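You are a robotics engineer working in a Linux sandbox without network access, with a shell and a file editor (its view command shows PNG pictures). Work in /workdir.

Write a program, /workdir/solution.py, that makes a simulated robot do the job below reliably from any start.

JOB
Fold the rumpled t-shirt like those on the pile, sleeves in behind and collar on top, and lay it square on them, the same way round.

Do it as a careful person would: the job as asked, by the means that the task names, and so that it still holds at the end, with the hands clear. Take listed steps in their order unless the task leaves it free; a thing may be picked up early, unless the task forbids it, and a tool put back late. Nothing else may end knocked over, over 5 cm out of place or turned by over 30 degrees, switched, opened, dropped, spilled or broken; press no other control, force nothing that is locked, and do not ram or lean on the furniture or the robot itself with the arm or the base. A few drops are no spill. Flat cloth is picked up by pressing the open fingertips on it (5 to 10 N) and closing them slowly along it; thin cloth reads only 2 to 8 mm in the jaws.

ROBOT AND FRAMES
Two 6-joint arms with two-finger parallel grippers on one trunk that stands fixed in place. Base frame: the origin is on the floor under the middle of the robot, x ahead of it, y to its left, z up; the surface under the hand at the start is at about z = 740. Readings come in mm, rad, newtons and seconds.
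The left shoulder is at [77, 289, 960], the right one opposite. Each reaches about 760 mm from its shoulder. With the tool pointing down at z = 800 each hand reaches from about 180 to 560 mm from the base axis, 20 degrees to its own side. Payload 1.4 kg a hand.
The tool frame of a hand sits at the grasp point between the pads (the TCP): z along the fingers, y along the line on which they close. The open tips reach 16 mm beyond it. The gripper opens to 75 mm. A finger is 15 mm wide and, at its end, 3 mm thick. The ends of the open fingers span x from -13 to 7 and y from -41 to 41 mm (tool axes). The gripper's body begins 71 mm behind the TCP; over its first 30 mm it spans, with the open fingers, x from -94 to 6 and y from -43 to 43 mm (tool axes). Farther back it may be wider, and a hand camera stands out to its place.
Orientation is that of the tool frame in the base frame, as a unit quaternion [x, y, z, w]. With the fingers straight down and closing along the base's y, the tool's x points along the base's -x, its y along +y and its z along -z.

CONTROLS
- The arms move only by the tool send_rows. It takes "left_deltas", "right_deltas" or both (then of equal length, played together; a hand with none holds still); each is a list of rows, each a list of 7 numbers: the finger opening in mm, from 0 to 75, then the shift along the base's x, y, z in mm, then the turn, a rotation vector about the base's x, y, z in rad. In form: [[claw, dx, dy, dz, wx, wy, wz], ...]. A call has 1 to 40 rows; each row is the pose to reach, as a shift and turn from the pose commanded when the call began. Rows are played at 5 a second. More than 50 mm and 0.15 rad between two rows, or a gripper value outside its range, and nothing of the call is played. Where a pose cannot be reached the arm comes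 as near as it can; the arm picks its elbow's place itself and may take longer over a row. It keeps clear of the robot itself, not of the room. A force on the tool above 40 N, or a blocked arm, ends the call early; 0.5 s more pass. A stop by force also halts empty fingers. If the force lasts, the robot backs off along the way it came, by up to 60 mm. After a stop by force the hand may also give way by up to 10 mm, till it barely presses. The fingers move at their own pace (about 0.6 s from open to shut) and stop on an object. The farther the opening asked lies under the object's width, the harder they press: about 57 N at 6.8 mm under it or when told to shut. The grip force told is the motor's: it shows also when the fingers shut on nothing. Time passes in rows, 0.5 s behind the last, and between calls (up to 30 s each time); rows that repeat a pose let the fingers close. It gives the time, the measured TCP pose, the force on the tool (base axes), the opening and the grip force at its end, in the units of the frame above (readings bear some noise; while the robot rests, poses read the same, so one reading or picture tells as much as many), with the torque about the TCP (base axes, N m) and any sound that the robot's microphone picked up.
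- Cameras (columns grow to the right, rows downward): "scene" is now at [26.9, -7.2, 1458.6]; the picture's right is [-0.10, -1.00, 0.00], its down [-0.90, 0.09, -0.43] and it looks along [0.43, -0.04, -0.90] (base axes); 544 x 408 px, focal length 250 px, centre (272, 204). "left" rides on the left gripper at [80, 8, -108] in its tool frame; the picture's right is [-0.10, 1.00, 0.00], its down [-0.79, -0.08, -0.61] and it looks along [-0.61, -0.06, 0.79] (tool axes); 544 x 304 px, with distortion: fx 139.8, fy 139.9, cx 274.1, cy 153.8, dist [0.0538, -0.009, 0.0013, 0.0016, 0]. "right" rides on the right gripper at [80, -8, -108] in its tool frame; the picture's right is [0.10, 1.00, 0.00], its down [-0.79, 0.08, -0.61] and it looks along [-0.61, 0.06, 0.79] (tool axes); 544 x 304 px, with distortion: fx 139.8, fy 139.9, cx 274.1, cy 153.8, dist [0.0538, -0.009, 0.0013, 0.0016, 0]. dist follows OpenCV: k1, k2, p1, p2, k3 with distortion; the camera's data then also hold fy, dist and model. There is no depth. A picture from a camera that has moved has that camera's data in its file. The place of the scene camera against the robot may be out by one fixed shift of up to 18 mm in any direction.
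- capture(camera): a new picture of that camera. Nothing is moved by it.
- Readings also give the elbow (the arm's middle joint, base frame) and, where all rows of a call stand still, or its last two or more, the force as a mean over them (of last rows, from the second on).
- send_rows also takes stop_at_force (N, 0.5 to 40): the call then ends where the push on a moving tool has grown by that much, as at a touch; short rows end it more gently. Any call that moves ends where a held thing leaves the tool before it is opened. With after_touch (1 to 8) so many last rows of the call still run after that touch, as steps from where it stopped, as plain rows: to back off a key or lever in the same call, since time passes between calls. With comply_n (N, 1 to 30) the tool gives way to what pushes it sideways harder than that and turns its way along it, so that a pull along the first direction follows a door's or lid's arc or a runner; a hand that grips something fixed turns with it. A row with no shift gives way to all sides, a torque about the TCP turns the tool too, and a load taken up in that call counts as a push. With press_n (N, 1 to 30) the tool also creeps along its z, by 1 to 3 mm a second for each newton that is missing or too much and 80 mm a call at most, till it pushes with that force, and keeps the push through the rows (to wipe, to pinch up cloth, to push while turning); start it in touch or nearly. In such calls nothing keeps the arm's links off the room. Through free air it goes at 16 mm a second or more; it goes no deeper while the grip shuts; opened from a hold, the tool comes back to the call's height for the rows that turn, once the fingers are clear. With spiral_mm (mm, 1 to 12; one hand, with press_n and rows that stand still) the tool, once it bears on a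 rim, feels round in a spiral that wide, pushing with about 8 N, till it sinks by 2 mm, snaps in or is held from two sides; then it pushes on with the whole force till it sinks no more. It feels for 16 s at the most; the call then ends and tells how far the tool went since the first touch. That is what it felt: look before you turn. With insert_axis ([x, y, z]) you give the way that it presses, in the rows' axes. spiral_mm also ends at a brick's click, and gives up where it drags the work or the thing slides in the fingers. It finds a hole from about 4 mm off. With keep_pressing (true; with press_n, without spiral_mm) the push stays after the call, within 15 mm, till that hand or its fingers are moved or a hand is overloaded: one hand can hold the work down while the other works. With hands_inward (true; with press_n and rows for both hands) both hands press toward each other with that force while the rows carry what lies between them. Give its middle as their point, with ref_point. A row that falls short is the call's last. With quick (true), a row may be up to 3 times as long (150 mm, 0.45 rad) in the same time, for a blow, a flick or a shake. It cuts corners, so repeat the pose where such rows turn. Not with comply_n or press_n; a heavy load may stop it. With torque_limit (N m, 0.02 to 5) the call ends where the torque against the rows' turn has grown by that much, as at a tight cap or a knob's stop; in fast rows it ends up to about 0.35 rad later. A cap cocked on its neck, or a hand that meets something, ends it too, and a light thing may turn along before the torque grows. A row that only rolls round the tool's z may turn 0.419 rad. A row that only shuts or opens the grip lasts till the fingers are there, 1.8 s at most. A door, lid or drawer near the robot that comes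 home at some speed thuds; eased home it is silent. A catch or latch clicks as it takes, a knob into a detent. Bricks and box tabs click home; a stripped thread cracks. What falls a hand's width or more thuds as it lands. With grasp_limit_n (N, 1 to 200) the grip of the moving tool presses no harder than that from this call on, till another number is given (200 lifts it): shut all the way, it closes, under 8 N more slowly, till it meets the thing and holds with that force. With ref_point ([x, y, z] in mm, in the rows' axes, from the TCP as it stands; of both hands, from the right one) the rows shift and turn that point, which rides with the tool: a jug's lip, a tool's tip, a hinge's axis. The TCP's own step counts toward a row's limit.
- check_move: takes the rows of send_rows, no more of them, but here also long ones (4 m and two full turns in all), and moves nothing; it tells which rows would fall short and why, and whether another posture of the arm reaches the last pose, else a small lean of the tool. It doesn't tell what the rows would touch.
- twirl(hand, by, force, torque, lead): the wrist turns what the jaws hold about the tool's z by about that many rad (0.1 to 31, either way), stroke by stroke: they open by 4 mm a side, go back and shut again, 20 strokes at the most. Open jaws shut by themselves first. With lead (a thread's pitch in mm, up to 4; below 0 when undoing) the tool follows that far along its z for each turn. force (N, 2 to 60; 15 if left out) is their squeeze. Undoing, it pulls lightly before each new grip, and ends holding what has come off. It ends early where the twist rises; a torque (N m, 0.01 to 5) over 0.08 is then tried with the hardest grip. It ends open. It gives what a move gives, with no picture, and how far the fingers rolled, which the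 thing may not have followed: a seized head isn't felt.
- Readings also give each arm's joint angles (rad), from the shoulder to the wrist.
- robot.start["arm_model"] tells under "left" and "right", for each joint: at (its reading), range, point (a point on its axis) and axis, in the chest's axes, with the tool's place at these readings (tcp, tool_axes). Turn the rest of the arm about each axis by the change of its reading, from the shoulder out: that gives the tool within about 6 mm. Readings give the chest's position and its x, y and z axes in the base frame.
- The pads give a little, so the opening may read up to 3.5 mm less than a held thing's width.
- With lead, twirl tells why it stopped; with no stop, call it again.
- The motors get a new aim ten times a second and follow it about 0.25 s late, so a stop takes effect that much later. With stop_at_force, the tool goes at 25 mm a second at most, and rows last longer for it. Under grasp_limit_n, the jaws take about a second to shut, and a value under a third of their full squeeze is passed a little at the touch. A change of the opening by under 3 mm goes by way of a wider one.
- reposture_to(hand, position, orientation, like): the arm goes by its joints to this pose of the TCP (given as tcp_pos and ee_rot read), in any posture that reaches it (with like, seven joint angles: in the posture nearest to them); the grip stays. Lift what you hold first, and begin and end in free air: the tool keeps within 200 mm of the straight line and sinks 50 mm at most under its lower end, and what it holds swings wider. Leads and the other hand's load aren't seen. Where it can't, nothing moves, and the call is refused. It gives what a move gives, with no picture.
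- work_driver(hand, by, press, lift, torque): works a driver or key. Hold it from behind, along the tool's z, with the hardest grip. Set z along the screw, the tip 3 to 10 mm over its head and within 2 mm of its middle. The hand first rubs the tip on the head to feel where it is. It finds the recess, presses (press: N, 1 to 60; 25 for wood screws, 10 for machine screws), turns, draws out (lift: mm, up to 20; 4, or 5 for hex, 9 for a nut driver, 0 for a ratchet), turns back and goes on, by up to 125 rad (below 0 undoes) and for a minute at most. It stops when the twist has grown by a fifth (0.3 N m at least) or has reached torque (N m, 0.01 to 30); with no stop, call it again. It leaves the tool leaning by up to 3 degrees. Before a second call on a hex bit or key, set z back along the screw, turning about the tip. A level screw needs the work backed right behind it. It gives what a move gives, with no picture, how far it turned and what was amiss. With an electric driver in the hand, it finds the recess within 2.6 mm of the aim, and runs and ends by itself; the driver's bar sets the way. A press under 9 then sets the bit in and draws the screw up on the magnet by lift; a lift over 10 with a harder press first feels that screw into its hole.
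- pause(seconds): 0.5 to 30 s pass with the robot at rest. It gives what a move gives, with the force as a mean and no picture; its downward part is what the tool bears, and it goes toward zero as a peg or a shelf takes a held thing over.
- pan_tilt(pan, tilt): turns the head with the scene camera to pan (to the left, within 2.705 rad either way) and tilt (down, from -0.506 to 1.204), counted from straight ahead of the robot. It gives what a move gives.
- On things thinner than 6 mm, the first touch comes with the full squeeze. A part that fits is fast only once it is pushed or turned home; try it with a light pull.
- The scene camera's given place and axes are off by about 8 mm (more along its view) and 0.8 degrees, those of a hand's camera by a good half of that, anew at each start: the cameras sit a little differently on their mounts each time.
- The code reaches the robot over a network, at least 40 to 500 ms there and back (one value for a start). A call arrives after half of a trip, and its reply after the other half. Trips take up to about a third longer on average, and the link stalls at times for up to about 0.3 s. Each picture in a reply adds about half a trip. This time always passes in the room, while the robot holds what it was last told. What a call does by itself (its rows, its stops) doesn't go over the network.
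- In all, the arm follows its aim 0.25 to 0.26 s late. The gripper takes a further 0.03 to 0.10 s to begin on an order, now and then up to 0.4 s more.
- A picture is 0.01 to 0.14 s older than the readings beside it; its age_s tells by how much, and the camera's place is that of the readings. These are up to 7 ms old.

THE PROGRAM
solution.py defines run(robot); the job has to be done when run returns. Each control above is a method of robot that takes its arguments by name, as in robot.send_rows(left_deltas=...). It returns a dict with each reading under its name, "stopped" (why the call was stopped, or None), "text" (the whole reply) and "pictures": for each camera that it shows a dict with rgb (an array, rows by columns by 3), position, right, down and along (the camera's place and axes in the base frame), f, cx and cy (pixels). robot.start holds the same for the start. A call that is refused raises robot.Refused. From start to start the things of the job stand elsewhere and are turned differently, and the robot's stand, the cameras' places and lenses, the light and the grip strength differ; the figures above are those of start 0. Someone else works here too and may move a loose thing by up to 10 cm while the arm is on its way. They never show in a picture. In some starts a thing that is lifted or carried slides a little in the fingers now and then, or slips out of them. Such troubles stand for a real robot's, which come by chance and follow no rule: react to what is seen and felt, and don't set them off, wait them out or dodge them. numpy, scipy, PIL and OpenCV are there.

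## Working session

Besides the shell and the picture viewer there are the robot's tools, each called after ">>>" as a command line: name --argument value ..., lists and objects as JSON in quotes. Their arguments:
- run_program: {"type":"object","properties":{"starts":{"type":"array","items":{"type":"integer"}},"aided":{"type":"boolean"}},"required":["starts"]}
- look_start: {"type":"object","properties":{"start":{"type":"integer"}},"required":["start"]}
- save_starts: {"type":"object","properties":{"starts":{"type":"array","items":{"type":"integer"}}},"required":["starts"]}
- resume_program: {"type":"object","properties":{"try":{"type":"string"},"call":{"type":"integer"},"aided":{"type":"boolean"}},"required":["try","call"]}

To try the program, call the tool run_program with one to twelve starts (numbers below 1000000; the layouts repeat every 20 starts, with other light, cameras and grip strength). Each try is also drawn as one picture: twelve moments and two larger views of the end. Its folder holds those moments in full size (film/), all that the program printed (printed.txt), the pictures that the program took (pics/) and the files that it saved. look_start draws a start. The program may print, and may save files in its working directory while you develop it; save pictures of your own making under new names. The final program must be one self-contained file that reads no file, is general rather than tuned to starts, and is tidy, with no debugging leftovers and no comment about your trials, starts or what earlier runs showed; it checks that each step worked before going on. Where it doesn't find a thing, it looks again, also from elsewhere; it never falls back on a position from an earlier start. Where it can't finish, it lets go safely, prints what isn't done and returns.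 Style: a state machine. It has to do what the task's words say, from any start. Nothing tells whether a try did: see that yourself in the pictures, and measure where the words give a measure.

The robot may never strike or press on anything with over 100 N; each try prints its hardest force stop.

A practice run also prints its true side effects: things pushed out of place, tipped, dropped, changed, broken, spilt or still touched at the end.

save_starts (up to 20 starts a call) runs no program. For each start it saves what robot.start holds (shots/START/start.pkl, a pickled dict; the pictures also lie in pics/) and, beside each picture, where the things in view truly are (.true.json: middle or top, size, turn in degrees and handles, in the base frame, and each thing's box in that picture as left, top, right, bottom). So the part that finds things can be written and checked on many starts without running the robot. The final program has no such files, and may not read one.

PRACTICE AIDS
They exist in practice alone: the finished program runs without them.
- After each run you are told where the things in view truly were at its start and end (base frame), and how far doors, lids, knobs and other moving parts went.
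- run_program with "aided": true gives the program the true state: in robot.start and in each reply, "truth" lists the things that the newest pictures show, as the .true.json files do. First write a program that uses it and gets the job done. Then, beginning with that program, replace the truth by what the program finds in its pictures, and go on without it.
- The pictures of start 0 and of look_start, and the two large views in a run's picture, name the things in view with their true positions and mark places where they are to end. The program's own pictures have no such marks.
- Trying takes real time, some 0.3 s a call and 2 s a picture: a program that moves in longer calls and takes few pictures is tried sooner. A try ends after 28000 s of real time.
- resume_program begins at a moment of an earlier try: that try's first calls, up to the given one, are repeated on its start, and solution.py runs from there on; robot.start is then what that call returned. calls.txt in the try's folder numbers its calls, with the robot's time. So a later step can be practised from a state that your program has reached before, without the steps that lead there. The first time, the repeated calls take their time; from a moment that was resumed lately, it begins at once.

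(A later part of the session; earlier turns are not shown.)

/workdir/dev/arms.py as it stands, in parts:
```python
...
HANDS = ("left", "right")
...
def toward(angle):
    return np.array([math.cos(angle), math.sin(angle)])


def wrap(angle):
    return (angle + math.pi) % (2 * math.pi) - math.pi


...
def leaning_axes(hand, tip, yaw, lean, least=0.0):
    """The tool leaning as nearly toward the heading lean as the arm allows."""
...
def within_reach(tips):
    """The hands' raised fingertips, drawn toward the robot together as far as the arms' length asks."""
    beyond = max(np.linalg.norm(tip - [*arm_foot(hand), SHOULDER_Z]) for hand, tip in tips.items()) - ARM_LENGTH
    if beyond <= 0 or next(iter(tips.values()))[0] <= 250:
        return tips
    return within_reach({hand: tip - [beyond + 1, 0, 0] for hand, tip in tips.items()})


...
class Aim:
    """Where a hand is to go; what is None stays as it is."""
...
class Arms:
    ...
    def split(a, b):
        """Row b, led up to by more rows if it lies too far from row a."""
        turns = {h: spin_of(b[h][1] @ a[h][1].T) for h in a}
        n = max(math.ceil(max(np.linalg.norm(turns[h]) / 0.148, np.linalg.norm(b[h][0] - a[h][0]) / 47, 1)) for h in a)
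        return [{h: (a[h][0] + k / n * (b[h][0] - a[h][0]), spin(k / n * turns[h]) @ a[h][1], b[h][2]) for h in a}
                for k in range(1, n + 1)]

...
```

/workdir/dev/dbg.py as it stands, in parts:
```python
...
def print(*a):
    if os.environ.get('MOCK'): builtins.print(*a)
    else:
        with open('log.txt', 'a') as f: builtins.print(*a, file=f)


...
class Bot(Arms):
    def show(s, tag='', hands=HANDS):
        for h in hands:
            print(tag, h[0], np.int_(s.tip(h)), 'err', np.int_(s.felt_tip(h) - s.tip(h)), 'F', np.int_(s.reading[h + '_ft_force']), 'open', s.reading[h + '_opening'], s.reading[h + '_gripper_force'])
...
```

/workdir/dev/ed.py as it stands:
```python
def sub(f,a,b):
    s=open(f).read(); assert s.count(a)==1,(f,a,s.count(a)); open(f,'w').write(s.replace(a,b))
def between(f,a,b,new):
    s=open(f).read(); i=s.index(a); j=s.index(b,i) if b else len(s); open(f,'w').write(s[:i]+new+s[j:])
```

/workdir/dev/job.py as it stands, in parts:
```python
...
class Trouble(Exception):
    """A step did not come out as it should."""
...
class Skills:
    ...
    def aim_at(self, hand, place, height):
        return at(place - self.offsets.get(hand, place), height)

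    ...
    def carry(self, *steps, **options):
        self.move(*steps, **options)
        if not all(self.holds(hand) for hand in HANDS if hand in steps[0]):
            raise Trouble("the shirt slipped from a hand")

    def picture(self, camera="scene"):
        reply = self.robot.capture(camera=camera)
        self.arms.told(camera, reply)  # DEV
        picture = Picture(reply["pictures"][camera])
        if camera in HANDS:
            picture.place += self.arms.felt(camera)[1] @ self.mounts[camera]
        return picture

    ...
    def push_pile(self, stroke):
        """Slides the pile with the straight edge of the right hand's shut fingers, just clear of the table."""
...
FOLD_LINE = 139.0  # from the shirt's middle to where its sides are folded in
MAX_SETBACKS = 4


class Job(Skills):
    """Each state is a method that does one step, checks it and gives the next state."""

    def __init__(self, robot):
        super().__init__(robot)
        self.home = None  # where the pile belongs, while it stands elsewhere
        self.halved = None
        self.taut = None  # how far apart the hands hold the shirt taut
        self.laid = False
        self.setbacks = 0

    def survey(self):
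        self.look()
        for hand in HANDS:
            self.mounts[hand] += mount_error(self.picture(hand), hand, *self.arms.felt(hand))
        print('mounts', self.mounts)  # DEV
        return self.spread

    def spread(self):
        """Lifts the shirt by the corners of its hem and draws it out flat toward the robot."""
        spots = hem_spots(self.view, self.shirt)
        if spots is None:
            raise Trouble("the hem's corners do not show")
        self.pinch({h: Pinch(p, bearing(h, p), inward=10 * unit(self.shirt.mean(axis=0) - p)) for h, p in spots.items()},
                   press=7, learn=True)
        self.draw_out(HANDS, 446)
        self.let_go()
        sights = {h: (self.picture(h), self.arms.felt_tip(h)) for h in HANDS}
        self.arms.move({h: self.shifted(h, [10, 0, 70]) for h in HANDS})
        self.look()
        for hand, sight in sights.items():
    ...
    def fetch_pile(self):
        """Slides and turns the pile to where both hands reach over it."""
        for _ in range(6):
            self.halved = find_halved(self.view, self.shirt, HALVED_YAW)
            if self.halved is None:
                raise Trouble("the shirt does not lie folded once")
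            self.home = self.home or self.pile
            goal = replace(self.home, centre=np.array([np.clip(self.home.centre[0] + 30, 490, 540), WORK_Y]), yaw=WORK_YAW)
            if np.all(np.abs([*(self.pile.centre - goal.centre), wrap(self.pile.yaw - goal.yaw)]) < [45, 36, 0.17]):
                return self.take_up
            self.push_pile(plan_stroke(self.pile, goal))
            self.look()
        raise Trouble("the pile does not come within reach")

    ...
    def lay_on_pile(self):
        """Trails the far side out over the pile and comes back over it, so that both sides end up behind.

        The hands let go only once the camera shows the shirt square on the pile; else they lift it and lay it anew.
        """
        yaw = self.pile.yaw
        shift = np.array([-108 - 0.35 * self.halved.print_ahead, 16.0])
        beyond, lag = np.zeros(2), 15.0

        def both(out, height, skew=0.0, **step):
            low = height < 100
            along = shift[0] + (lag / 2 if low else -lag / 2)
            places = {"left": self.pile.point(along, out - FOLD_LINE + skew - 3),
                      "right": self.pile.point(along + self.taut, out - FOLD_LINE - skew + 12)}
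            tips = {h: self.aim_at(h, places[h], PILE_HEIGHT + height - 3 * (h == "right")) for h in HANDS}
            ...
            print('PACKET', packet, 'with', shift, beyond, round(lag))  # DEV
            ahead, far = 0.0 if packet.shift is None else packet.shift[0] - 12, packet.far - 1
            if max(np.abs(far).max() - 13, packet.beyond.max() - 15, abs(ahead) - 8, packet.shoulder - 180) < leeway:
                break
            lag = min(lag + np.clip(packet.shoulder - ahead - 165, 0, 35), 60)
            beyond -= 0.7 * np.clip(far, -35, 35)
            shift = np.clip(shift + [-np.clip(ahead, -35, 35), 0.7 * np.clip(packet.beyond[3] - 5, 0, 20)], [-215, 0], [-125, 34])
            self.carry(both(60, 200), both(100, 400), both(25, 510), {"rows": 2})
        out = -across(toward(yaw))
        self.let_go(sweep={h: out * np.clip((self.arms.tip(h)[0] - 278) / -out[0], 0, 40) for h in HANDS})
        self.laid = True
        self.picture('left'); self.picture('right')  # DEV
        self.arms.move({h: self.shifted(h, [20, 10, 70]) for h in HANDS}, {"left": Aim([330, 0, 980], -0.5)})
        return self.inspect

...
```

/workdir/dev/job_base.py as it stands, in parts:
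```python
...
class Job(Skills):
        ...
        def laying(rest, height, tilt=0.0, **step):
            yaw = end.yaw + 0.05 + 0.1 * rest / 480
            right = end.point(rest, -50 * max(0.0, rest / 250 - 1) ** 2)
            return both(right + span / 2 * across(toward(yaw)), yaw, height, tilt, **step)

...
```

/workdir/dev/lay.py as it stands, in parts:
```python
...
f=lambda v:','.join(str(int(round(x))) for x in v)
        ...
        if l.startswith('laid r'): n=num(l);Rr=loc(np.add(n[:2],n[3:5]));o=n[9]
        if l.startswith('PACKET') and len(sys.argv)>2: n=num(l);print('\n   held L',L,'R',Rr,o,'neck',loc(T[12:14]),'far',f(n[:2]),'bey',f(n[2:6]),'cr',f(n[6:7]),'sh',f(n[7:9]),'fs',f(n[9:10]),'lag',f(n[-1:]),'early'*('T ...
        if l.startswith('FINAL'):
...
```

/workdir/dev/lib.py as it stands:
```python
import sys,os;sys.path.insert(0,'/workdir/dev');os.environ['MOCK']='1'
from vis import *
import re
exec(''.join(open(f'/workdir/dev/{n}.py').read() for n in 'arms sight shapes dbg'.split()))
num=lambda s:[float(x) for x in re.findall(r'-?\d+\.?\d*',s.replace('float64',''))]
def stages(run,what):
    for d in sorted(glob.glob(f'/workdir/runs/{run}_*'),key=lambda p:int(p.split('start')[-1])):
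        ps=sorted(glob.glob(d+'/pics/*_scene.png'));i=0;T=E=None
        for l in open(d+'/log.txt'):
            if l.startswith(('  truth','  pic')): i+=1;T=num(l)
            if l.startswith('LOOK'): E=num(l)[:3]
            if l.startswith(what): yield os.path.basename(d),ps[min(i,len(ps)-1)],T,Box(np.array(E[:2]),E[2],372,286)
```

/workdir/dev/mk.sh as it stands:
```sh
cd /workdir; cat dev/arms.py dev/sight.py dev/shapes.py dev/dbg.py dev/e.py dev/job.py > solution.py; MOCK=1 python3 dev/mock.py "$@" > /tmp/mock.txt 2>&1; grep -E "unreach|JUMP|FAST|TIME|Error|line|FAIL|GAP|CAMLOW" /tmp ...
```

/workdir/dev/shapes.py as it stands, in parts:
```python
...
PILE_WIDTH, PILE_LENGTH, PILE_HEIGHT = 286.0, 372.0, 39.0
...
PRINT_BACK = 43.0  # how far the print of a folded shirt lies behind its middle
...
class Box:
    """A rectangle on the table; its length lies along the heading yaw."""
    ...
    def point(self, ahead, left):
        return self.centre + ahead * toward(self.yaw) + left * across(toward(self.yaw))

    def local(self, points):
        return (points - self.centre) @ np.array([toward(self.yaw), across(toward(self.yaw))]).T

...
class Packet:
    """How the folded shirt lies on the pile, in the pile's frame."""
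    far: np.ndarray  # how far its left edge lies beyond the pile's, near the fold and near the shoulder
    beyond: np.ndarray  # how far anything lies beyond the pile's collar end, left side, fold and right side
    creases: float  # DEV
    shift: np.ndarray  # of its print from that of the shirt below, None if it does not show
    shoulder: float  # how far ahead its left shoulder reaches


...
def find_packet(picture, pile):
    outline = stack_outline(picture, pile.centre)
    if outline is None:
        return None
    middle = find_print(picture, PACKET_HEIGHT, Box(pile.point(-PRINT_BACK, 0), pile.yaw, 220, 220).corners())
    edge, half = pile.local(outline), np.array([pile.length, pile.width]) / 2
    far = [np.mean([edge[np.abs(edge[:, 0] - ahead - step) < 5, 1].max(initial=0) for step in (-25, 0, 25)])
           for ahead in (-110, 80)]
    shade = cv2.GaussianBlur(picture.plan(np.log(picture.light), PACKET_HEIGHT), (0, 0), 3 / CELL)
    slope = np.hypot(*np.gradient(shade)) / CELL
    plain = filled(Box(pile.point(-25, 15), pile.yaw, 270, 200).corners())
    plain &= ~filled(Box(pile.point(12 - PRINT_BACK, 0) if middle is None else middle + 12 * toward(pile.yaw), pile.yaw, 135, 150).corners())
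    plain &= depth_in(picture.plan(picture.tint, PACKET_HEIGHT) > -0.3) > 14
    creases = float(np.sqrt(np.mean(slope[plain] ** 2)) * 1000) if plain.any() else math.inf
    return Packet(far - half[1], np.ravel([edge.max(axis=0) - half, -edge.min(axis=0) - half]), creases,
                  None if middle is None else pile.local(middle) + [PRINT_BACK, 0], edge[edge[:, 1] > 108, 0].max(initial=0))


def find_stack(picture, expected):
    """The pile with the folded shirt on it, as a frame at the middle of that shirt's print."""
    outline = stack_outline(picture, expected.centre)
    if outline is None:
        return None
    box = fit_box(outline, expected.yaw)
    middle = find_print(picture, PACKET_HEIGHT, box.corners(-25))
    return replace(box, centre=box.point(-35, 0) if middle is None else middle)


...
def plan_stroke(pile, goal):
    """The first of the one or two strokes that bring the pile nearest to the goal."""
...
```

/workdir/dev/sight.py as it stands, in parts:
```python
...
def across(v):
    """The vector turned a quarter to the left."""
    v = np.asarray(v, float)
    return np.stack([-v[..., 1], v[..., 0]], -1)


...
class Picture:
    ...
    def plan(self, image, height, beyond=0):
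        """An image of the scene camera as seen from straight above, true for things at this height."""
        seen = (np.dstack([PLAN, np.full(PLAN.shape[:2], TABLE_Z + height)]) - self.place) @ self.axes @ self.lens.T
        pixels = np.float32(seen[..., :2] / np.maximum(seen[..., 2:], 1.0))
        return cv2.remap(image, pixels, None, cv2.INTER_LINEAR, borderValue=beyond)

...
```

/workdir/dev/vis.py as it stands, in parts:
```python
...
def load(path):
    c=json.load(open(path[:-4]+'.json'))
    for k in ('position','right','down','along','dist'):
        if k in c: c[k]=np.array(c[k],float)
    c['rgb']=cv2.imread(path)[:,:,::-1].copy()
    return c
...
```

View /workdir/view/t.png

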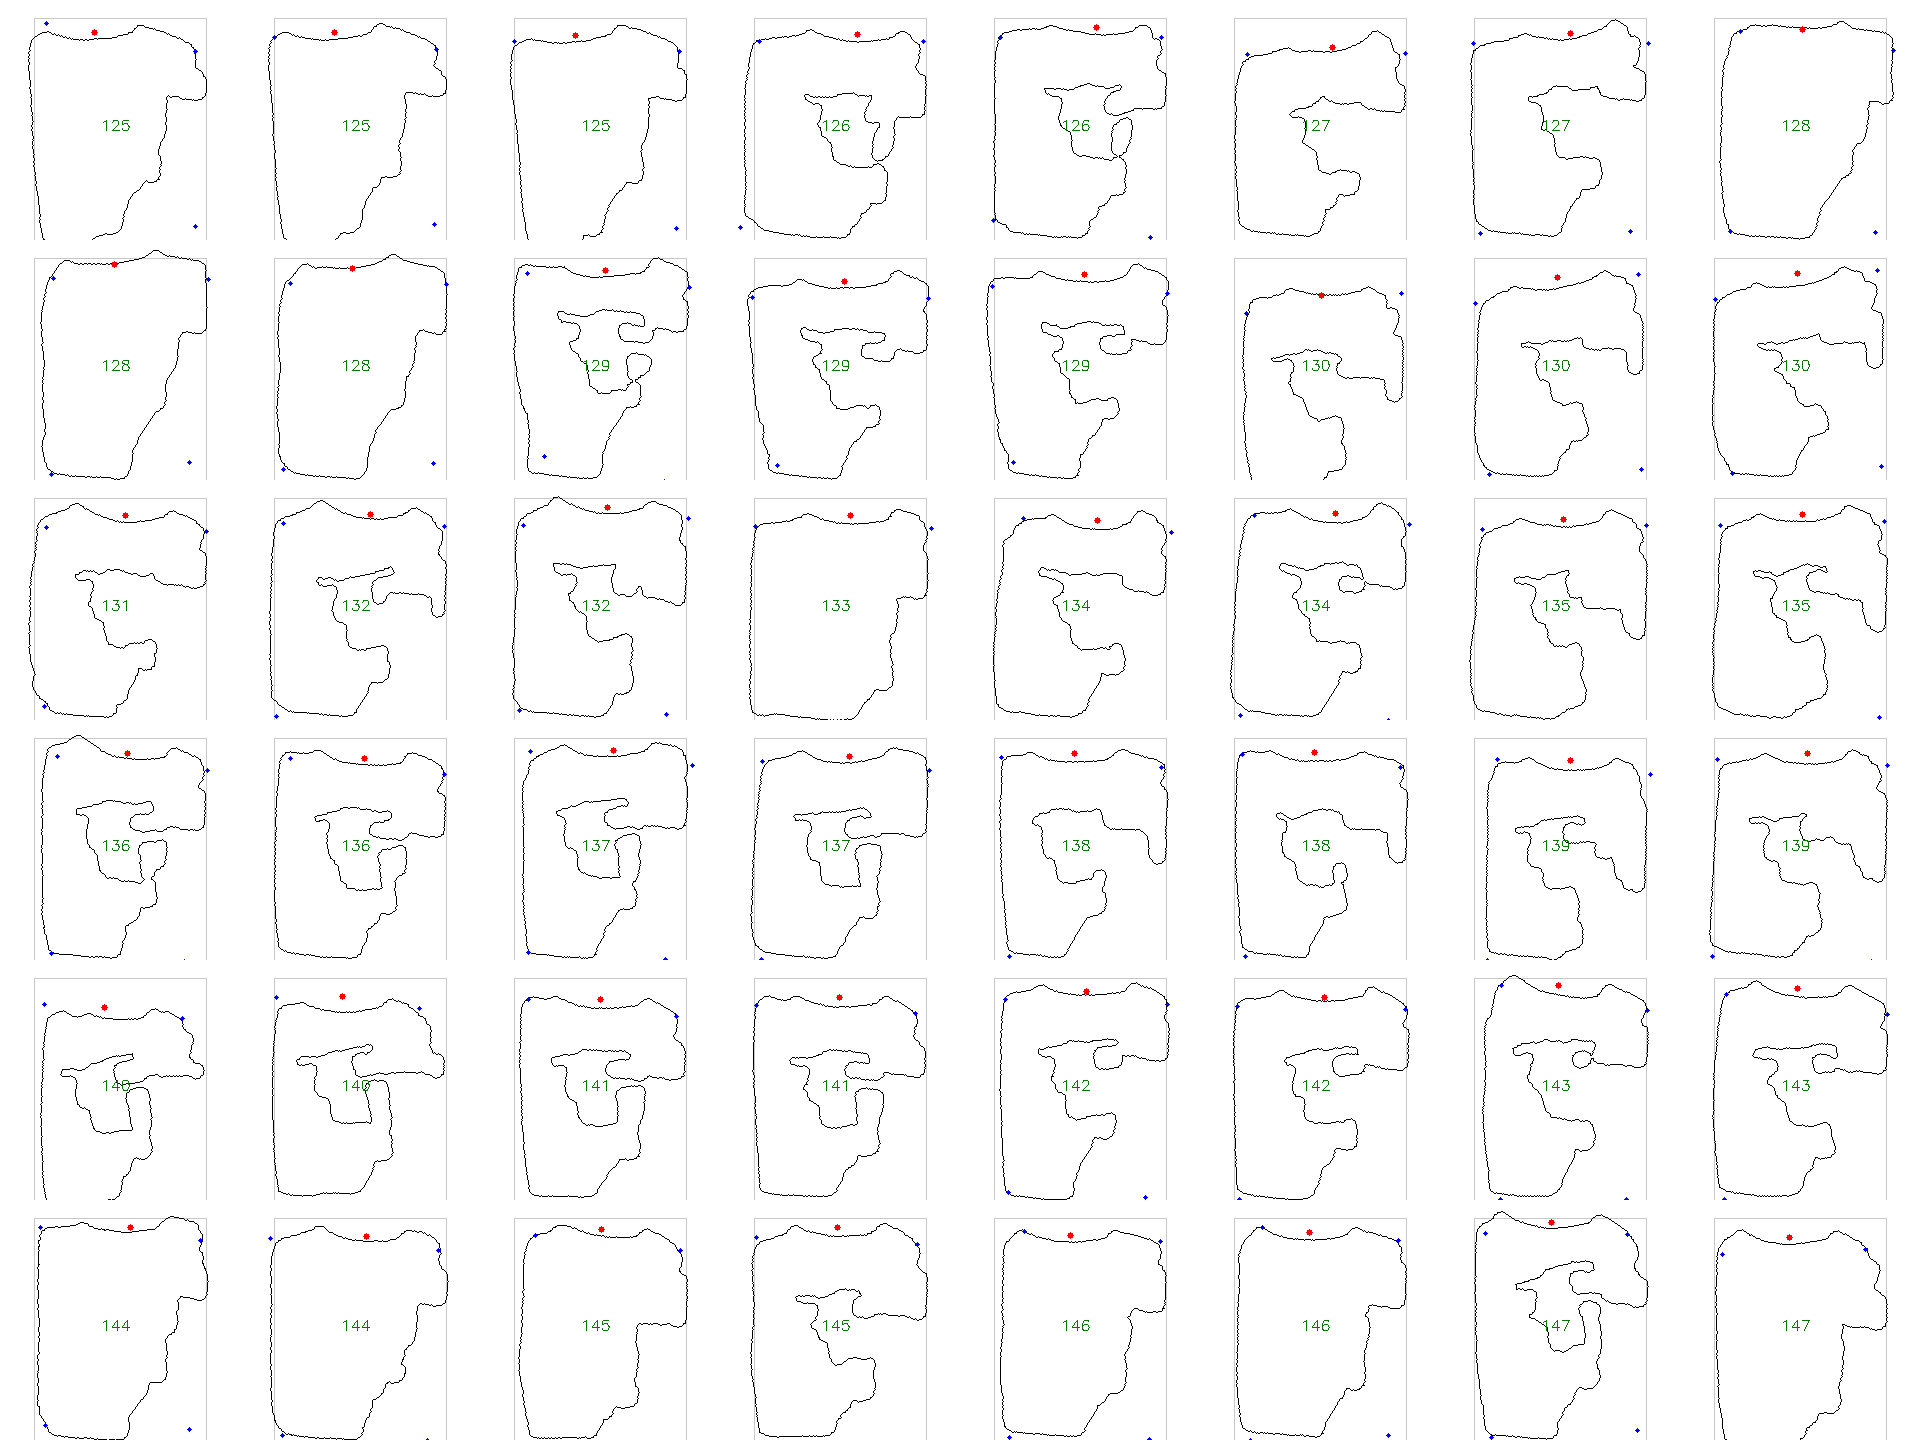

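```bash
cd /workdir/dev; cat > t_c5.py <<'E'
from lib import *
import pickle
D=pickle.load(open('/tmp/c3.pkl','rb'))
def collar(edge):
    lefts=np.arange(-134,135,2.0)
    front=np.array([edge[np.abs(edge[:,1]-y)<2.1,0].max(initial=100) for y in lefts])
    peaked=gaussian_filter1d(front,2,mode='nearest')-gaussian_filter1d(front,7,mode='nearest')
    cs=np.arange(-50,51,2.0);F=lambda f,y:np.interp(y,lefts,f)
    s=np.minimum(F(peaked,cs-H),4)+np.minimum(F(peaked,cs+H),4)-F(peaked,cs-H+26)-F(peaked,cs+H-26)
    c=cs[s.argmax()]
    return c,F(front,c),F(front,c+H),F(front,c-H)
def collar2(edge):
    def front(y): return edge[np.abs(edge[:,1]-y)<4,0].max(initial=0)
    def notch(c): return sum(front(c+s*H)-front(c+s*(H-30)) for s in(1,-1))
    c=max(range(-50,51,2),key=notch)
    return c,front(c),front(c+H),front(c-H)
for fn in(collar,collar2):
 for H in (70,74,78,82):
  R=np.array([[*fn(d['edge']),*d['neck'],d['ff'][0]-d['nf'][0]] for d in D]);e=R[:,0]-R[:,5];ok=np.abs(R[:,4]-160)<40
  print(fn.__name__,H,'lat',np.median(e[ok]).round(1),e[ok].std().round(1),np.abs(e[ok]).max(),'along',np.median((R[:,1]-R[:,4])[ok]),(R[:,1]-R[:,4])[ok].std().round(1),'corr skew/tips',np.corrcoef(R[ok,6],(R[:,2]-R[:,3])[ok])[0,1].round(2),'skew/lat',np.corrcoef(R[ok,6],R[ok,5])[0,1].round(2),np.polyfit(R[ok,5],R[ok,6],1))
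H=74
for d in D: print(d['name'],np.int_(collar2(d['edge'])),np.int_(d['neck']),'ff-nf',int(d['ff'][0]-d['nf'][0]),'ns',np.int_(d['ns']),'print',np.int_(d['n'][7:9]))
E
python3 t_c5.py
```

```text
collar 70 lat -2.8 5.7 20.645005260104075 along -11.683179357469669 5.1 corr skew/tips 0.32 skew/lat -0.64 [-0.6 -1.4]
collar 74 lat -1.6 4.8 16.90255892841302 along -11.345677401831182 5.0 corr skew/tips 0.32 skew/lat -0.64 [-0.6 -1.4]
collar 78 lat -1.4 6.1 31.09744107158698 along -11.724567984012452 5.4 corr skew/tips 0.29 skew/lat -0.64 [-0.6 -1.4]
collar 82 lat -0.8 7.3 29.09744107158698 along -11.248215975420322 5.4 corr skew/tips 0.3 skew/lat -0.64 [-0.6 -1.4]
collar2 70 lat -1.2 4.6 14.902558928413018 along -11.248215975420322 5.1 corr skew/tips 0.31 skew/lat -0.64 [-0.6 -1.4]
collar2 74 lat -2.1 5.4 18.90255892841302 along -11.248215975420322 5.1 corr skew/tips 0.28 skew/lat -0.64 [-0.6 -1.4]
collar2 78 lat -0.9 5.4 14.902558928413018 along -11.234403799113466 5.1 corr skew/tips 0.28 skew/lat -0.64 [-0.6 -1.4]
collar2 82 lat -1.3 5.6 16.66283142591584 along -11.345677401831182 5.2 corr skew/tips 0.31 skew/lat -0.64 [-0.6 -1.4]
036_start113 [-22 163 178 183] [174 -27] ff-nf -24 ns [ 163 -112] print [ 24 -17]
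036_start113 [ -6 141 151 157] [113 -17] ff-nf -29 ns [ 121 -115] print [ 17 -16]
036_start113 [ -2 138 149 152] [107 -16] ff-nf -33 ns [145 -81] print [ 26 -10]
036_start113 [ -6 131 141 143] [100  -9] ff-nf -11 ns [  83 -126] print [ 11 -12]
036_start113 [ -4 130 142 143] [107  -7] ff-nf -19 ns [  88 -124] print [ 16 -14]
036_start114 [ 12 146 169 170] [160  10] ff-nf 22 ns [ 139 -130] print [22 -1]
036_start115 [-12 133 154 149] [147  -7] ff-nf -28 ns [160 -87] print [12 -9]
036_start116 [-18 139 166 155] [150 -20] ff-nf 6 ns [ 131 -128] print [17 -6]
036_start119 [ -8 134 154 152] [148  -4] ff-nf -6 ns [ 127 -133] print [ 8 -3]
036_start122 [-14 153 177 173] [159 -10] ff-nf 15 ns [ 123 -139] print [19  0]
036_start123 [-36 155 168 170] [169 -44] ff-nf 25 ns [ 173 -125] print [ 22 -12]
036_start123 [-34 150 174 165] [166 -37] ff-nf 12 ns [ 171 -118] print [20 -8]
037_start124 [-18 136 154 152] [153 -11] ff-nf -6 ns [ 128 -126] print [16 -9]
037_start124 [ -8 127 150 150] [146   0] ff-nf -11 ns [ 100 -137] print [10 -5]
037_start125 [ 36 139 149 159] [150  37] ff-nf -29 ns [ 119 -124] print [ 4 17]
037_start125 [ 38 147 160 170] [159  39] ff-nf -34 ns [ 131 -123] print [10 17]
037_start125 [ 42 153 165 175] [163  44] ff-nf -43 ns [ 132 -125] print [14 18]
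037_start125 [ 44 152 163 178] [163  44] ff-nf -47 ns [ 135 -126] print [19 19]
037_start125 [ 40 148 152 175] [158  42] ff-nf -46 ns [ 132 -131] print [13 15]
037_start126 [-28 148 168 165] [160 -28] ff-nf 29 ns [ 147 -137] print [  5 -20]
037_start126 [-28 160 175 175] [171 -26] ff-nf 27 ns [ 155 -135] print [ 19 -20]
037_start127 [-10 131 136 164] [137 -19] ff-nf -2 ns [ 128 -142] print [ -4 -24]
037_start127 [-14 153 161 183] [161 -16] ff-nf -4 ns [ 144 -146] print [ 17 -22]
037_start128 [  4 172 176 181] [168  -2] ff-nf 2 ns [ 132 -155] print [4 5]
037_start128 [ 16 178 184 200] [176   9] ff-nf -19 ns [ 152 -146] print [24  9]
037_start128 [ 26 170 176 192] [169  13] ff-nf -10 ns [ 143 -142] print [12  9]
037_start129 [-16 157 172 187] [166  -8] ff-nf 41 ns [ 138 -147] print [ 35 -13]
037_start129 [-12 138 151 165] [147  -7] ff-nf 41 ns [ 119 -146] print [  5 -16]
037_start129 [-14 148 165 176] [159  -6] ff-nf 37 ns [ 128 -144] print [ 16 -15]
037_start130 [-20 126 136 134] [125  -1] ff-nf -22 ns [ 129 -135] print [-17  -9]
037_start130 [  2 138 140 165] [155   5] ff-nf -8 ns [ 159 -130] print [  6 -17]
037_start130 [  4 142 145 173] [160   4] ff-nf -12 ns [ 167 -128] print [  9 -20]
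037_start131 [ -6 147 178 164] [158  -7] ff-nf 28 ns [ 132 -142] print [ 8 -5]
037_start132 [-14 153 182 170] [159 -17] ff-nf 16 ns [ 140 -140] print [ 0 -9]
037_start132 [ -8 162 189 181] [172 -11] ff-nf 5 ns [ 153 -146] print [15 -9]
037_start133 [-22 144 161 168] [157 -17] ff-nf -12 ns [ 136 -152] print [ 12 -19]
037_start134 [-28 135 159 166] [149 -28] ff-nf 5 ns [ 130 -151] print [  3 -17]
037_start134 [-26 146 169 179] [161 -24] ff-nf 7 ns [ 143 -148] print [ 15 -18]
037_start135 [-10 139 154 167] [151  -5] ff-nf -5 ns [ 141 -143] print [ 6 -9]
037_start135 [ -8 149 161 175] [160  -3] ff-nf -9 ns [ 148 -139] print [14 -8]
041_start136 [-16 153 187 170] [161 -11] ff-nf 13 ns [ 134 -145] print [18  0]
041_start136 [-10 143 166 162] [152  -6] ff-nf 3 ns [ 127 -140] print [4 0]
041_start137 [-18 157 175 179] [165 -21] ff-nf 10 ns [ 141 -153] print [22  1]
041_start137 [-14 147 166 171] [156 -15] ff-nf 8 ns [ 133 -148] print [4 0]
041_start138 [  6 148 163 168] [161   9] ff-nf 14 ns [ 138 -135] print [12  9]
041_start138 [  6 150 166 164] [163  10] ff-nf 13 ns [ 139 -134] print [6 7]
041_start139 [-20 134 154 153] [150 -17] ff-nf 14 ns [ 126 -149] print [ 0 -3]
041_start139 [-14 145 161 167] [161 -11] ff-nf 9 ns [ 141 -144] print [6 1]
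041_start140 [ 24 121 132 134] [138  26] ff-nf -14 ns [ 119 -102] print [-4 13]
041_start140 [ 20 131 147 152] [157  30] ff-nf -13 ns [137 -97] print [ 8 13]
041_start141 [ -4 137 157 153] [151   0] ff-nf 1 ns [ 124 -127] print [9 3]
041_start141 [ -4 140 157 157] [154   1] ff-nf -1 ns [ 128 -124] print [7 3]
041_start142 [-14 160 176 178] [164  -9] ff-nf 8 ns [ 142 -144] print [21 -7]
041_start142 [-12 149 167 172] [155  -7] ff-nf 6 ns [ 134 -141] print [ 9 -8]
041_start143 [ -6 158 189 177] [174   2] ff-nf 0 ns [ 132 -144] print [19 -9]
041_start143 [ -6 155 182 175] [169   4] ff-nf 6 ns [ 126 -144] print [ 10 -10]
041_start144 [ -8 163 179 189] [172 -16] ff-nf 6 ns [ 149 -133] print [26 12]
041_start144 [-12 149 173 166] [157  -9] ff-nf 7 ns [ 133 -129] print [12 14]
041_start145 [-10 156 175 168] [168  -1] ff-nf 5 ns [ 132 -132] print [ 4 -9]
041_start145 [ -2 157 175 178] [172   4] ff-nf -2 ns [ 142 -128] print [ 12 -11]
041_start146 [ 20 148 167 166] [158  16] ff-nf 2 ns [ 148 -132] print [ 7 -5]
041_start146 [ 22 152 173 170] [163  18] ff-nf -7 ns [ 150 -130] print [12 -6]
041_start147 [ 18 170 198 191] [180  15] ff-nf -12 ns [ 160 -112] print [ 38 -10]
041_start147 [ 18 144 166 165] [154  18] ff-nf -29 ns [ 135 -108] print [  5 -12]
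```

```bash
cd /workdir/dev; cat > t_back.py <<'E'
import sys,re,glob,numpy as np
num=lambda s:[float(x) for x in re.findall(r'-?\d+\.?\d*',s.replace('float64',''))]
for run in sys.argv[1:]:
  for d in sorted(glob.glob(f'/workdir/runs/{run}_*'),key=lambda p:int(p.split('start')[-1])):
    Ps=[];S=[]
    for l in open(d+'/log.txt'):
        if l.startswith('  PILE') and len(num(l))==8: Ps.append(np.array(num(l)))
        if l.startswith('STACK'): n=num(l);S.append([int(n[0]-n[5]),int(n[1]-n[6]),int(np.degrees(n[2]-n[7]))])
    D=Ps[-1]-Ps[0];print(d[-3:],'top',np.int_(D[[0,1,3]]),int(np.hypot(*D[:2])),'bottom',np.int_(D[[4,5,7]]),int(np.hypot(*D[4:6])),'est',S)
E
python3 t_back.py 033 036 037 041
```

```text
100 top [1 9 6] 9 bottom [-4 26  7] 26 est [[-8, 5, 9]]
101 top [ 8 13 12] 15 bottom [ 5 30 10] 30 est [[9, -3, 10]]
102 top [11  4  5] 11 bottom [10 12  4] 15 est [[12, -5, 5]]
103 top [25 -1  8] 25 bottom [23 12  6] 25 est [[27, -10, 7]]
104 top [ 6 31 14] 31 bottom [ 5 42 13] 42 est [[4, 25, 13]]
105 top [-1 11  8] 11 bottom [-6  8  6] 10 est [[-1, -4, 7]]
106 top [ 2 -6  4] 6 bottom [-1  4  3] 4 est [[-1, -8, 5]]
107 top [ 6 -7  8] 9 bottom [5 3 6] 5 est [[6, -11, 9]]
108 top [-1 -3  7] 3 bottom [-3  8  6] 8 est [[-3, -2, 5]]
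109 top [-1  1  5] 1 bottom [-2  6  4] 6 est [[0, 0, 4]]
110 top [14 -1  1] 14 bottom [13  6  3] 14 est [[11, -2, 3]]
111 top [ 3 19 10] 19 bottom [-1 32  9] 32 est [[4, 7, 10]]
112 top [0 0 0] 0 bottom [0 0 0] 0 est []
113 top [0 9 6] 9 bottom [-1 14  4] 14 est [[-4, -4, 9]]
114 top [ 4 10  9] 10 bottom [ 0 23  7] 23 est [[3, -9, 9]]
115 top [11 27 13] 29 bottom [11 46 12] 47 est [[9, 25, 12]]
116 top [ 7 -3  6] 7 bottom [6 9 4] 10 est [[2, -13, 5]]
117 top [0 0 0] 0 bottom [0 0 0] 0 est []
118 top [0 0 0] 0 bottom [0 0 0] 0 est []
119 top [ 7 20  7] 21 bottom [ 4 28  7] 28 est [[1, 14, 8]]
120 top [0 0 0] 0 bottom [0 0 0] 0 est []
121 top [0 0 0] 0 bottom [0 0 0] 0 est []
122 top [  1 -11   4] 11 bottom [-1 -2  3] 2 est [[-1, -19, 2]]
123 top [25  1  5] 25 bottom [25  9  3] 26 est [[24, 1, 4]]
124 top [ 0 19 11] 19 bottom [ 1 26 10] 26 est [[-1, 14, 10]]
125 top [ 8 12  8] 14 bottom [3 9 6] 9 est [[8, 4, 2]]
126 top [17 10  6] 19 bottom [14 21  5] 25 est [[15, 5, 5]]
127 top [ 4 15  8] 15 bottom [ 4 22  7] 22 est [[2, 10, 8]]
128 top [10  7  9] 12 bottom [ 4 22  8] 22 est [[8, 2, 8]]
129 top [ 6 -2  6] 6 bottom [6 4 5] 7 est [[4, -1, 5]]
130 top [29 -5  1] 29 bottom [28  2  2] 28 est [[28, -15, 1]]
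131 top [ 4 17 10] 17 bottom [ 1 30  9] 30 est [[0, 8, 10]]
132 top [ 4 14 10] 14 bottom [ 2 29  9] 29 est [[3, 8, 9]]
133 top [ 7 13  9] 14 bottom [ 4 16  7] 16 est [[7, 8, 9]]
134 top [ 4 16  8] 16 bottom [ 1 28  6] 28 est [[3, 18, 9]]
135 top [15  8 14] 17 bottom [13 32 12] 34 est [[15, 1, 14]]
136 top [5 3 5] 5 bottom [ 5 14  4] 14 est [[3, -4, 5]]
137 top [ 9 -1  5] 9 bottom [5 8 4] 9 est [[9, -5, 6]]
138 top [11  7  8] 13 bottom [6 9 5] 10 est [[13, -2, 6]]
139 top [17 10  4] 19 bottom [11 20  2] 22 est [[12, 3, 5]]
140 top [ 3 38 10] 38 bottom [-1 53 10] 53 est [[1, 32, 10]]
141 top [ 7 12 10] 13 bottom [ 5 29  9] 29 est [[4, 10, 9]]
142 top [  5 -12   5] 13 bottom [ 2 -1  4] 2 est [[2, -23, 4]]
143 top [29 -5  5] 29 bottom [29  5  3] 29 est [[28, -12, 4]]
144 top [ 9 18 11] 20 bottom [ 5 24 10] 24 est [[7, 16, 11]]
145 top [ 7 30 11] 30 bottom [ 1 22  8] 22 est [[3, 24, 9]]
146 top [14  4  5] 14 bottom [12 13  4] 17 est [[9, -4, 5]]
147 top [ 5 -5  6] 7 bottom [6 1 5] 6 est [[2, -11, 6]]
```

```bash
cd /workdir; cp dev/job.py dev/job041.py; cp dev/shapes.py dev/shapes041.py; cat dev/ed.py; cat dev/mock.py | head -80
```

```text
def sub(f,a,b):
    s=open(f).read(); assert s.count(a)==1,(f,a,s.count(a)); open(f,'w').write(s.replace(a,b))
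def between(f,a,b,new):
    s=open(f).read(); i=s.index(a); j=s.index(b,i) if b else len(s); open(f,'w').write(s[:i]+new+s[j:])
# replays the scene pictures of an earlier run by state, to check reach, jumps and gaps
import os,pickle,json,sys,importlib.util,glob,numpy as np
sys.path.insert(0,'/workdir/dev')
from vis import load
from scipy.spatial.transform import Rotation as R
class Robot:
    class Refused(Exception): pass
    def __init__(s,k):
        s.start=pickle.load(open(f'/workdir/shots/{k}/start.pkl','rb'));s.t=0;s.now=dict(s.start);s.S=sorted(glob.glob(f'/workdir/runs/017_start{k}/pics/*scene.png'));s.n={}
    def send_rows(s,**k):
        for h in('left','right'):
            if h+'_deltas' in k:
                a=np.array([[0]*7]+k[h+'_deltas']);d=np.linalg.norm(np.diff(a[:,1:4],axis=0),axis=1).max();n=len(a)-1
                if d>(150 if k.get('quick') else 50): print('TOO FAST',d)
                s.now[h+'_tcp_pos']=list(s.now[h+'_tcp_pos']+a[-1,1:4]);s.now[h+'_ee_rot']=list((R.from_rotvec(a[-1,4:])*R.from_quat(s.now[h+'_ee_rot'])).as_quat());s.now[h+'_opening']=max(5,a[-1,0])
        s.t+=n*0.2+0.5
        return {**s.now,'time_s':round(s.t,1)}
    def capture(s,camera):
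        if camera!='scene': return s.now
        f=sys._getframe()
        while f.f_back.f_code.co_name!='run': f=f.f_back
        st=f.f_code.co_name;i=s.n[st]=s.n.get(st,-1)+1
        L=dict(survey=[1],spread=[1,4],take_seams=[4],halve=[6],fetch_pile=[8],take_up=[8],brush_sleeve=[8],lay_on_pile=[-2],inspect=[-2],return_pile=[-1,1]).get(st,[-2])
        return {**s.now,'pictures':{'scene':load(s.S[L[min(i,len(L)-1)]])}}
    def __getattr__(s,n): return lambda **k:s.now
for k in sys.argv[1:]:
    sp=importlib.util.spec_from_file_location('s','/workdir/solution.py');m=importlib.util.module_from_spec(sp);sys.modules['s']=m;sp.loader.exec_module(m)
    look=m.Skills.look
    def look2(s):
        p=s.pile;look(s)
        if sys._getframe(1).f_code.co_name=='fetch_pile':
            s.pile=p
    m.Skills.look=look2;lay=m.Job.lay_on_pile
    def lay_on_pile(s):
        if os.environ.get('P'): x,y,a=eval(os.environ['P']);s.pile=m.Box(np.array([x,y],float),a,372,286)
        return lay(s)
    m.Job.lay_on_pile=lay_on_pile
    r=Robot(int(k));m.run(r);print('TIME',r.t)
```

```bash
cd /workdir/dev; python3 - <<'E'
from ed import *
between('shapes.py','    shade = cv2.GaussianBlur(picture.plan(np.log(picture.light)','def find_stack','''    return Packet(far - half[1], np.ravel([edge.max(axis=0) - half, -edge.min(axis=0) - half]),
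                  max(range(-50, 51, 2), key=neck_depth),
                  None if middle is None else pile.local(middle) + [PRINT_BACK, 0], edge[edge[:, 1] > 108, 0].max(initial=0))


''')
sub('shapes.py','''           for ahead in (-110, 80)]
''','''           for ahead in (-110, 80)]

    def front(left):
        return edge[np.abs(edge[:, 1] - left) < 4, 0].max(initial=0)

    def neck_depth(left):
        return sum(front(left + 70 * side) - front(left + 40 * side) for side in (1, -1))

''')
sub('shapes.py','    creases: float  # DEV\n','    collar: float  # how far its collar lies to the left of the middle\n')
sub('job.py','''MAX_SETBACKS = 4

''','''MAX_SETBACKS = 4


class Laying:
    """How the hands lay the hanging shirt on the pile, in the pile's frame; each view of the result corrects it."""

    def __init__(self, halved):
        self.print_aim = 10 + 0.5 * (halved.print_ahead - 149)  # centres a longer or shorter shirt on the pile
        self.along = -108 - 0.35 * halved.print_ahead  # where the left hand ends
        self.inward = 16.0  # how far in from the near edge the hands end
        self.turn = 0.0
        self.lag = 15.0  # how far the far side is laid behind the near one
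        self.wider = np.array([10.0, 9.0])  # how much farther out the far edge is to lie, at the fold and at the shoulder

    def errors(self, packet):
        ahead = 0.0 if packet.shift is None else packet.shift[0] - self.print_aim
        return ahead, self.turn - np.clip(self.turn - (packet.collar + 1) / 300, -0.07, 0.07)

    def fault(self, packet):
        """By how many mm the worst of the packet's measures is out of bounds."""
        ahead, turned = self.errors(packet)
        return max(np.abs(packet.far - 1).max() - 11, packet.beyond.max() - 14, packet.shoulder - 180,
                   abs(ahead) - 8, 300 * abs(turned) - 13)

    def correct(self, packet):
        ahead, turned = self.errors(packet)
        self.along = np.clip(self.along - np.clip(ahead, -35, 35), -215, -125)
        self.inward = min(self.inward + 0.7 * np.clip(packet.beyond[3] - 6, 0, 20), 34)
        self.turn -= turned
        self.lag = min(self.lag + np.clip(packet.shoulder - ahead + 130 * turned - 168, 0, 35), 60)
        self.wider -= 0.7 * np.clip(packet.far - [1, 1 + 180 * turned], -35, 35)

''')
between('job.py','''        yaw = self.pile.yaw
        shift = np.array([-108''','''        out = -across(toward(yaw))''','''        yaw, laying = self.pile.yaw, Laying(self.halved)

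        def both(out, height, skew=0.0, **step):
            low = height < 100
            frame = Box(self.pile.point(0, 100 * laying.turn), yaw + laying.turn, 0, 0)
            along = laying.along + (laying.lag if low else -laying.lag) / 2
            places = {"left": frame.point(along, out - FOLD_LINE + skew - 3),
                      "right": frame.point(along + self.taut, out - FOLD_LINE - skew + 12)}
            tips = {h: self.aim_at(h, places[h], PILE_HEIGHT + height - 3 * (h == "right")) for h in HANDS}
            left, right = within_reach(tips).values()
            return {**step, "left": Aim(left, axes=leaning_axes("left", left, yaw, yaw + 0.15, 0.8)) if low else Aim(left, yaw),
                    "right": Aim(right, axes=leaning_axes("right", right, yaw, yaw + 1.4, 1.05 if low else 0.6))}

        self.carry(both(25, 510), {"rows": 2}, speed=170)
        for leeway in (0, 0, 4, 7, math.inf):
            self.arms.show('hang')  # DEV
            high = 252 + np.clip(2.2 * laying.wider.mean() - laying.inward, -70, 70)
            skew = np.clip(laying.wider[0] - laying.wider[1], -30, 30)
            self.carry(both(25, 460), both(115, 325, skew / 2), both(365, high, skew), speed=200)
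            self.carry(both(232, 232), both(10 + laying.inward, 40, speed=170), both(laying.inward, 26, speed=100), speed=200)
            self.arms.show('laid')  # DEV
            packet = find_packet(self.picture(), self.pile)
            if packet is None:
                raise Trouble("the shirt does not show on the pile")
            print('PACKET', packet, 'with', round(laying.along), round(laying.inward), laying.wider, round(laying.turn, 3), round(laying.lag))  # DEV
            if laying.fault(packet) < leeway:
                break
            laying.correct(packet)
            self.carry(both(60, 200), both(100, 400), both(25, 510), {"rows": 2})
''')
sub('job.py','''        for _ in range(6):
            if np.linalg.norm(self.pile.centre - self.home.centre) < 35 and abs(wrap(self.pile.yaw - self.home.yaw)) < 0.3:
                self.home = None
                return None if self.laid else self.take_stock
            self.push_pile(plan_stroke(self.pile, self.home))
''','''        goal = replace(self.home, centre=self.home.centre - [4, 11], yaw=self.home.yaw - 0.05)  # the lowest shirt lags
        for _ in range(6):
            if np.linalg.norm(self.pile.centre - goal.centre) < 35 and abs(wrap(self.pile.yaw - goal.yaw)) < 0.33:
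                self.home = None
                return None if self.laid else self.take_stock
            self.push_pile(plan_stroke(self.pile, goal))
''')
sub('lay.py',"'cr',f(n[6:7]),'sh',f(n[7:9]),'fs'","'col',f(n[6:7]),'turn',n[-2],'sh',f(n[7:9]),'fs'")
E
cd ..; sh dev/mk.sh 16; grep -E "PACKET|STACK" /tmp/mock.txt | cut -c1-250; cat dev/t_top.py
```

```text
  CAMLOW left 763 [668.3  85.7 755. ]
  CAMLOW left 773 [668.3  85.7 775. ]
  GAP 17 [3 1 9] [663.4 366.3 827. ] [255. 266. 827.]
  JUMP left [ 398.4  239.6 1190. ] [ 10.7 -19.8  22.3  -2.5   9.9   4. ]
  JUMP left [ 437.1  249.5 1255. ] [ -5.7  14.2 -25.1  10.8  -5.3  -2.2]
  JUMP left [ 437.1  249.5 1190. ] [  0.   -7.5  21.8 -14.4   0.    0. ]
  JUMP right [ 468.5   18.6 1230. ] [  4.  -23.1  31.   -7.8   3.8   1.5]
  JUMP right [ 555.7   40.9 1230. ] [ -4.   23.1 -31.    7.8  -3.8  -1.5]
  JUMP right [ 468.5   18.6 1190. ] [  4.  -26.1  43.7 -17.6   3.8   1.5]
  JUMP right [ 507.3   28.5 1255. ] [ -2.   15.6 -34.9  19.2  -1.9  -0.8]
  JUMP right [ 507.3   28.5 1190. ] [  0.   -7.1  25.3 -18.2   0.    0. ]
  CAMLOW left 765 [ 339.6 -341.2  805. ]
  CAMLOW left 753 [ 352.5 -349.1  805. ]
  CAMLOW left 749 [ 361.8 -350.5  805. ]
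  CAMLOW left 743 [ 364.8 -355.1  805. ]
  CAMLOW left 780 [ 319.5 -351.9 1289. ]
  CAMLOW left 737 [ 367.8 -359.7  805. ]
  CAMLOW left 737 [ 332.8 -379.   870. ]
TIME 173.70000000000002
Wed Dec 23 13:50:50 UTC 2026
PACKET Packet(far=array([ 8. , -6.6]), beyond=array([-19.1,  12.4,  -2.8,  21.1]), collar=-20, shift=array([ 12.6, -19.1]), shoulder=np.float64(148.14402100830026)) with -166 16 [10.  9.] 0.0 15
PACKET Packet(far=array([ 8. , -6.6]), beyond=array([-19.1,  12.4,  -2.8,  21.1]), collar=-20, shift=array([ 12.6, -19.1]), shoulder=np.float64(148.14402100830026)) with -160 27 [5.1 6.3] 0.063 15
PACKET Packet(far=array([ 8. , -6.6]), beyond=array([-19.1,  12.4,  -2.8,  21.1]), collar=-20, shift=array([ 12.6, -19.1]), shoulder=np.float64(148.14402100830026)) with -155 34 [ 0.2 10.8] 0.07 15
PACKET Packet(far=array([ 8. , -6.6]), beyond=array([-19.1,  12.4,  -2.8,  21.1]), collar=-20, shift=array([ 12.6, -19.1]), shoulder=np.float64(148.14402100830026)) with -149 34 [-4.7 16.1] 0.07 15
PACKET Packet(far=array([ 8. , -6.6]), beyond=array([-19.1,  12.4,  -2.8,  21.1]), collar=-20, shift=array([ 12.6, -19.1]), shoulder=np.float64(148.14402100830026)) with -144 34 [-9.5 21.5] 0.07 15
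STACK [ 450.7 -544.7] -0.02 335 303 home [ 458.6 -549.4] -0.09
import sys,re,glob,numpy as np
num=lambda s:[float(x) for x in re.findall(r'-?\d+\.?\d*',s.replace('float64',''))]
f=lambda v:','.join(str(int(round(x))) for x in v)
for run in sys.argv[1:]:
 for d in sorted(glob.glob(f'/workdir/runs/{run}_*'),key=lambda p:int(p.split('start')[-1])):
    print(run,d.split('start')[-1],end=': ')
    for l in open(d+'/log.txt'):
        if l.startswith('halved'): n=num(l);H='pf %d L %s'%(n[4],f(n[5:7]))
        if l.startswith('  truth'): T=num(l)
        if l.startswith('PACKET'):
            n=num(l.split('with')[1]);print('%d/%d%s(b%s)'%(T[15],T[-1],'E'*('True' in l),f(n[2:4])),end=' ')
        if l.startswith('FINAL'): print('FINAL %d/%d'%(T[15],T[-1]),H,end='')
    print()
```

```bash
cd /workdir; grep -h CAMLOW runs/041_*/log.txt | awk '{print $2,$3,$4,$5,$6,$7,$8}' | sort -k2 -n | head -8; grep -h "GAP\|unreach" runs/041_*/log.txt | sort -k2 -n | head; grep -h "laid l" runs/041_*/log.txt | head -30
```

```text
left 747 [694. 65.5 755. ] 
left 747 [694. 65.5 755. ] 
left 747 [703.7 116.1 755. ] 
left 747 [703.7 116.1 755. ] 
left 747 [703.7 116.1 775. ] 
left 748 [694. 65.5 775. ] 
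left 760 [673.7 89.3 755. ] 
left 760 [673.7 89.3 755. ] 
  GAP 17 [3 1 9] [617.5 355.  827. ] [255. 266. 827.]
  GAP 17 [3 1 9] [627.6 357.5 827. ] [255. 266. 827.]
  GAP 17 [3 1 9] [635.3 359.4 827. ] [255. 266. 827.]
  GAP 17 [3 1 9] [636.1 359.6 827. ] [255. 266. 827.]
  GAP 17 [3 1 9] [636.4 359.7 827. ] [255. 266. 827.]
  GAP 17 [3 1 9] [641.5 360.9 827. ] [255. 266. 827.]
  GAP 17 [3 1 9] [643.8 361.5 827. ] [255. 266. 827.]
  GAP 17 [3 1 9] [644.1 361.6 827. ] [255. 266. 827.]
  GAP 17 [3 1 9] [644.6 361.7 827. ] [255. 266. 827.]
  GAP 17 [3 1 9] [646.4 362.1 827. ] [255. 266. 827.]
laid l [ 324 -274  805] err [0 2 0] F [-1  8  4] open 3.9 60.0
laid l [ 322 -271  805] err [-3  6  0] F [-2  8  5] open 3.9 60.4
laid l [ 310 -288  805] err [6 7 2] F [-2  8  3] open 4.4 49.2
laid l [ 305 -279  805] err [6 6 3] F [0 0 4] open 4.4 48.4
laid l [ 367 -268  805] err [-1  5  3] F [0 1 3] open 5.9 10.0
laid l [ 366 -268  805] err [-1  5  3] F [0 0 4] open 5.9 9.5
laid l [ 339 -242  805] err [-2  9 -4] F [-1  1  2] open 4.3 38.0
laid l [ 344 -253  805] err [-2 10 -3] F [-1  6  2] open 4.0 36.9
laid l [ 359 -282  805] err [ 2  9 -3] F [-2  8  1] open 3.1 40.0
laid l [ 367 -297  805] err [ 4 11 -3] F [-2  9  3] open 3.1 39.8
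laid l [ 317 -269  805] err [-6  8 -1] F [1 1 4] open 4.1 55.3
laid l [ 318 -271  805] err [-5  9 -1] F [0 5 3] open 4.1 54.8
laid l [ 324 -296  805] err [2 2 5] F [-2  9  7] open 3.8 51.6
laid l [ 319 -288  805] err [-2  4  7] F [0 3 6] open 3.7 51.7
laid l [ 322 -286  805] err [7 4 4] F [0 1 4] open 4.2 48.4
laid l [ 319 -280  805] err [8 3 3] F [0 0 3] open 4.2 48.3
laid l [ 357 -292  805] err [0 1 3] F [0 0 3] open 3.6 44.6
laid l [ 348 -281  805] err [0 4 2] F [-3  9  2] open 3.6 44.7
laid l [ 322 -263  805] err [-2  8 -4] F [2 0 2] open 3.0 59.9
laid l [ 326 -271  805] err [-1 10 -3] F [0 0 2] open 3.0 60.4
laid l [ 318 -272  805] err [-3  6 -2] F [-2  7  2] open 4.1 57.3
laid l [ 320 -276  805] err [-2  6 -1] F [0 0 3] open 4.1 56.8
laid l [ 352 -283  805] err [-2  5 -3] F [-2  6  1] open 2.9 55.1
laid l [ 338 -262  805] err [-4  5 -2] F [-2  7  1] open 2.9 55.4
```

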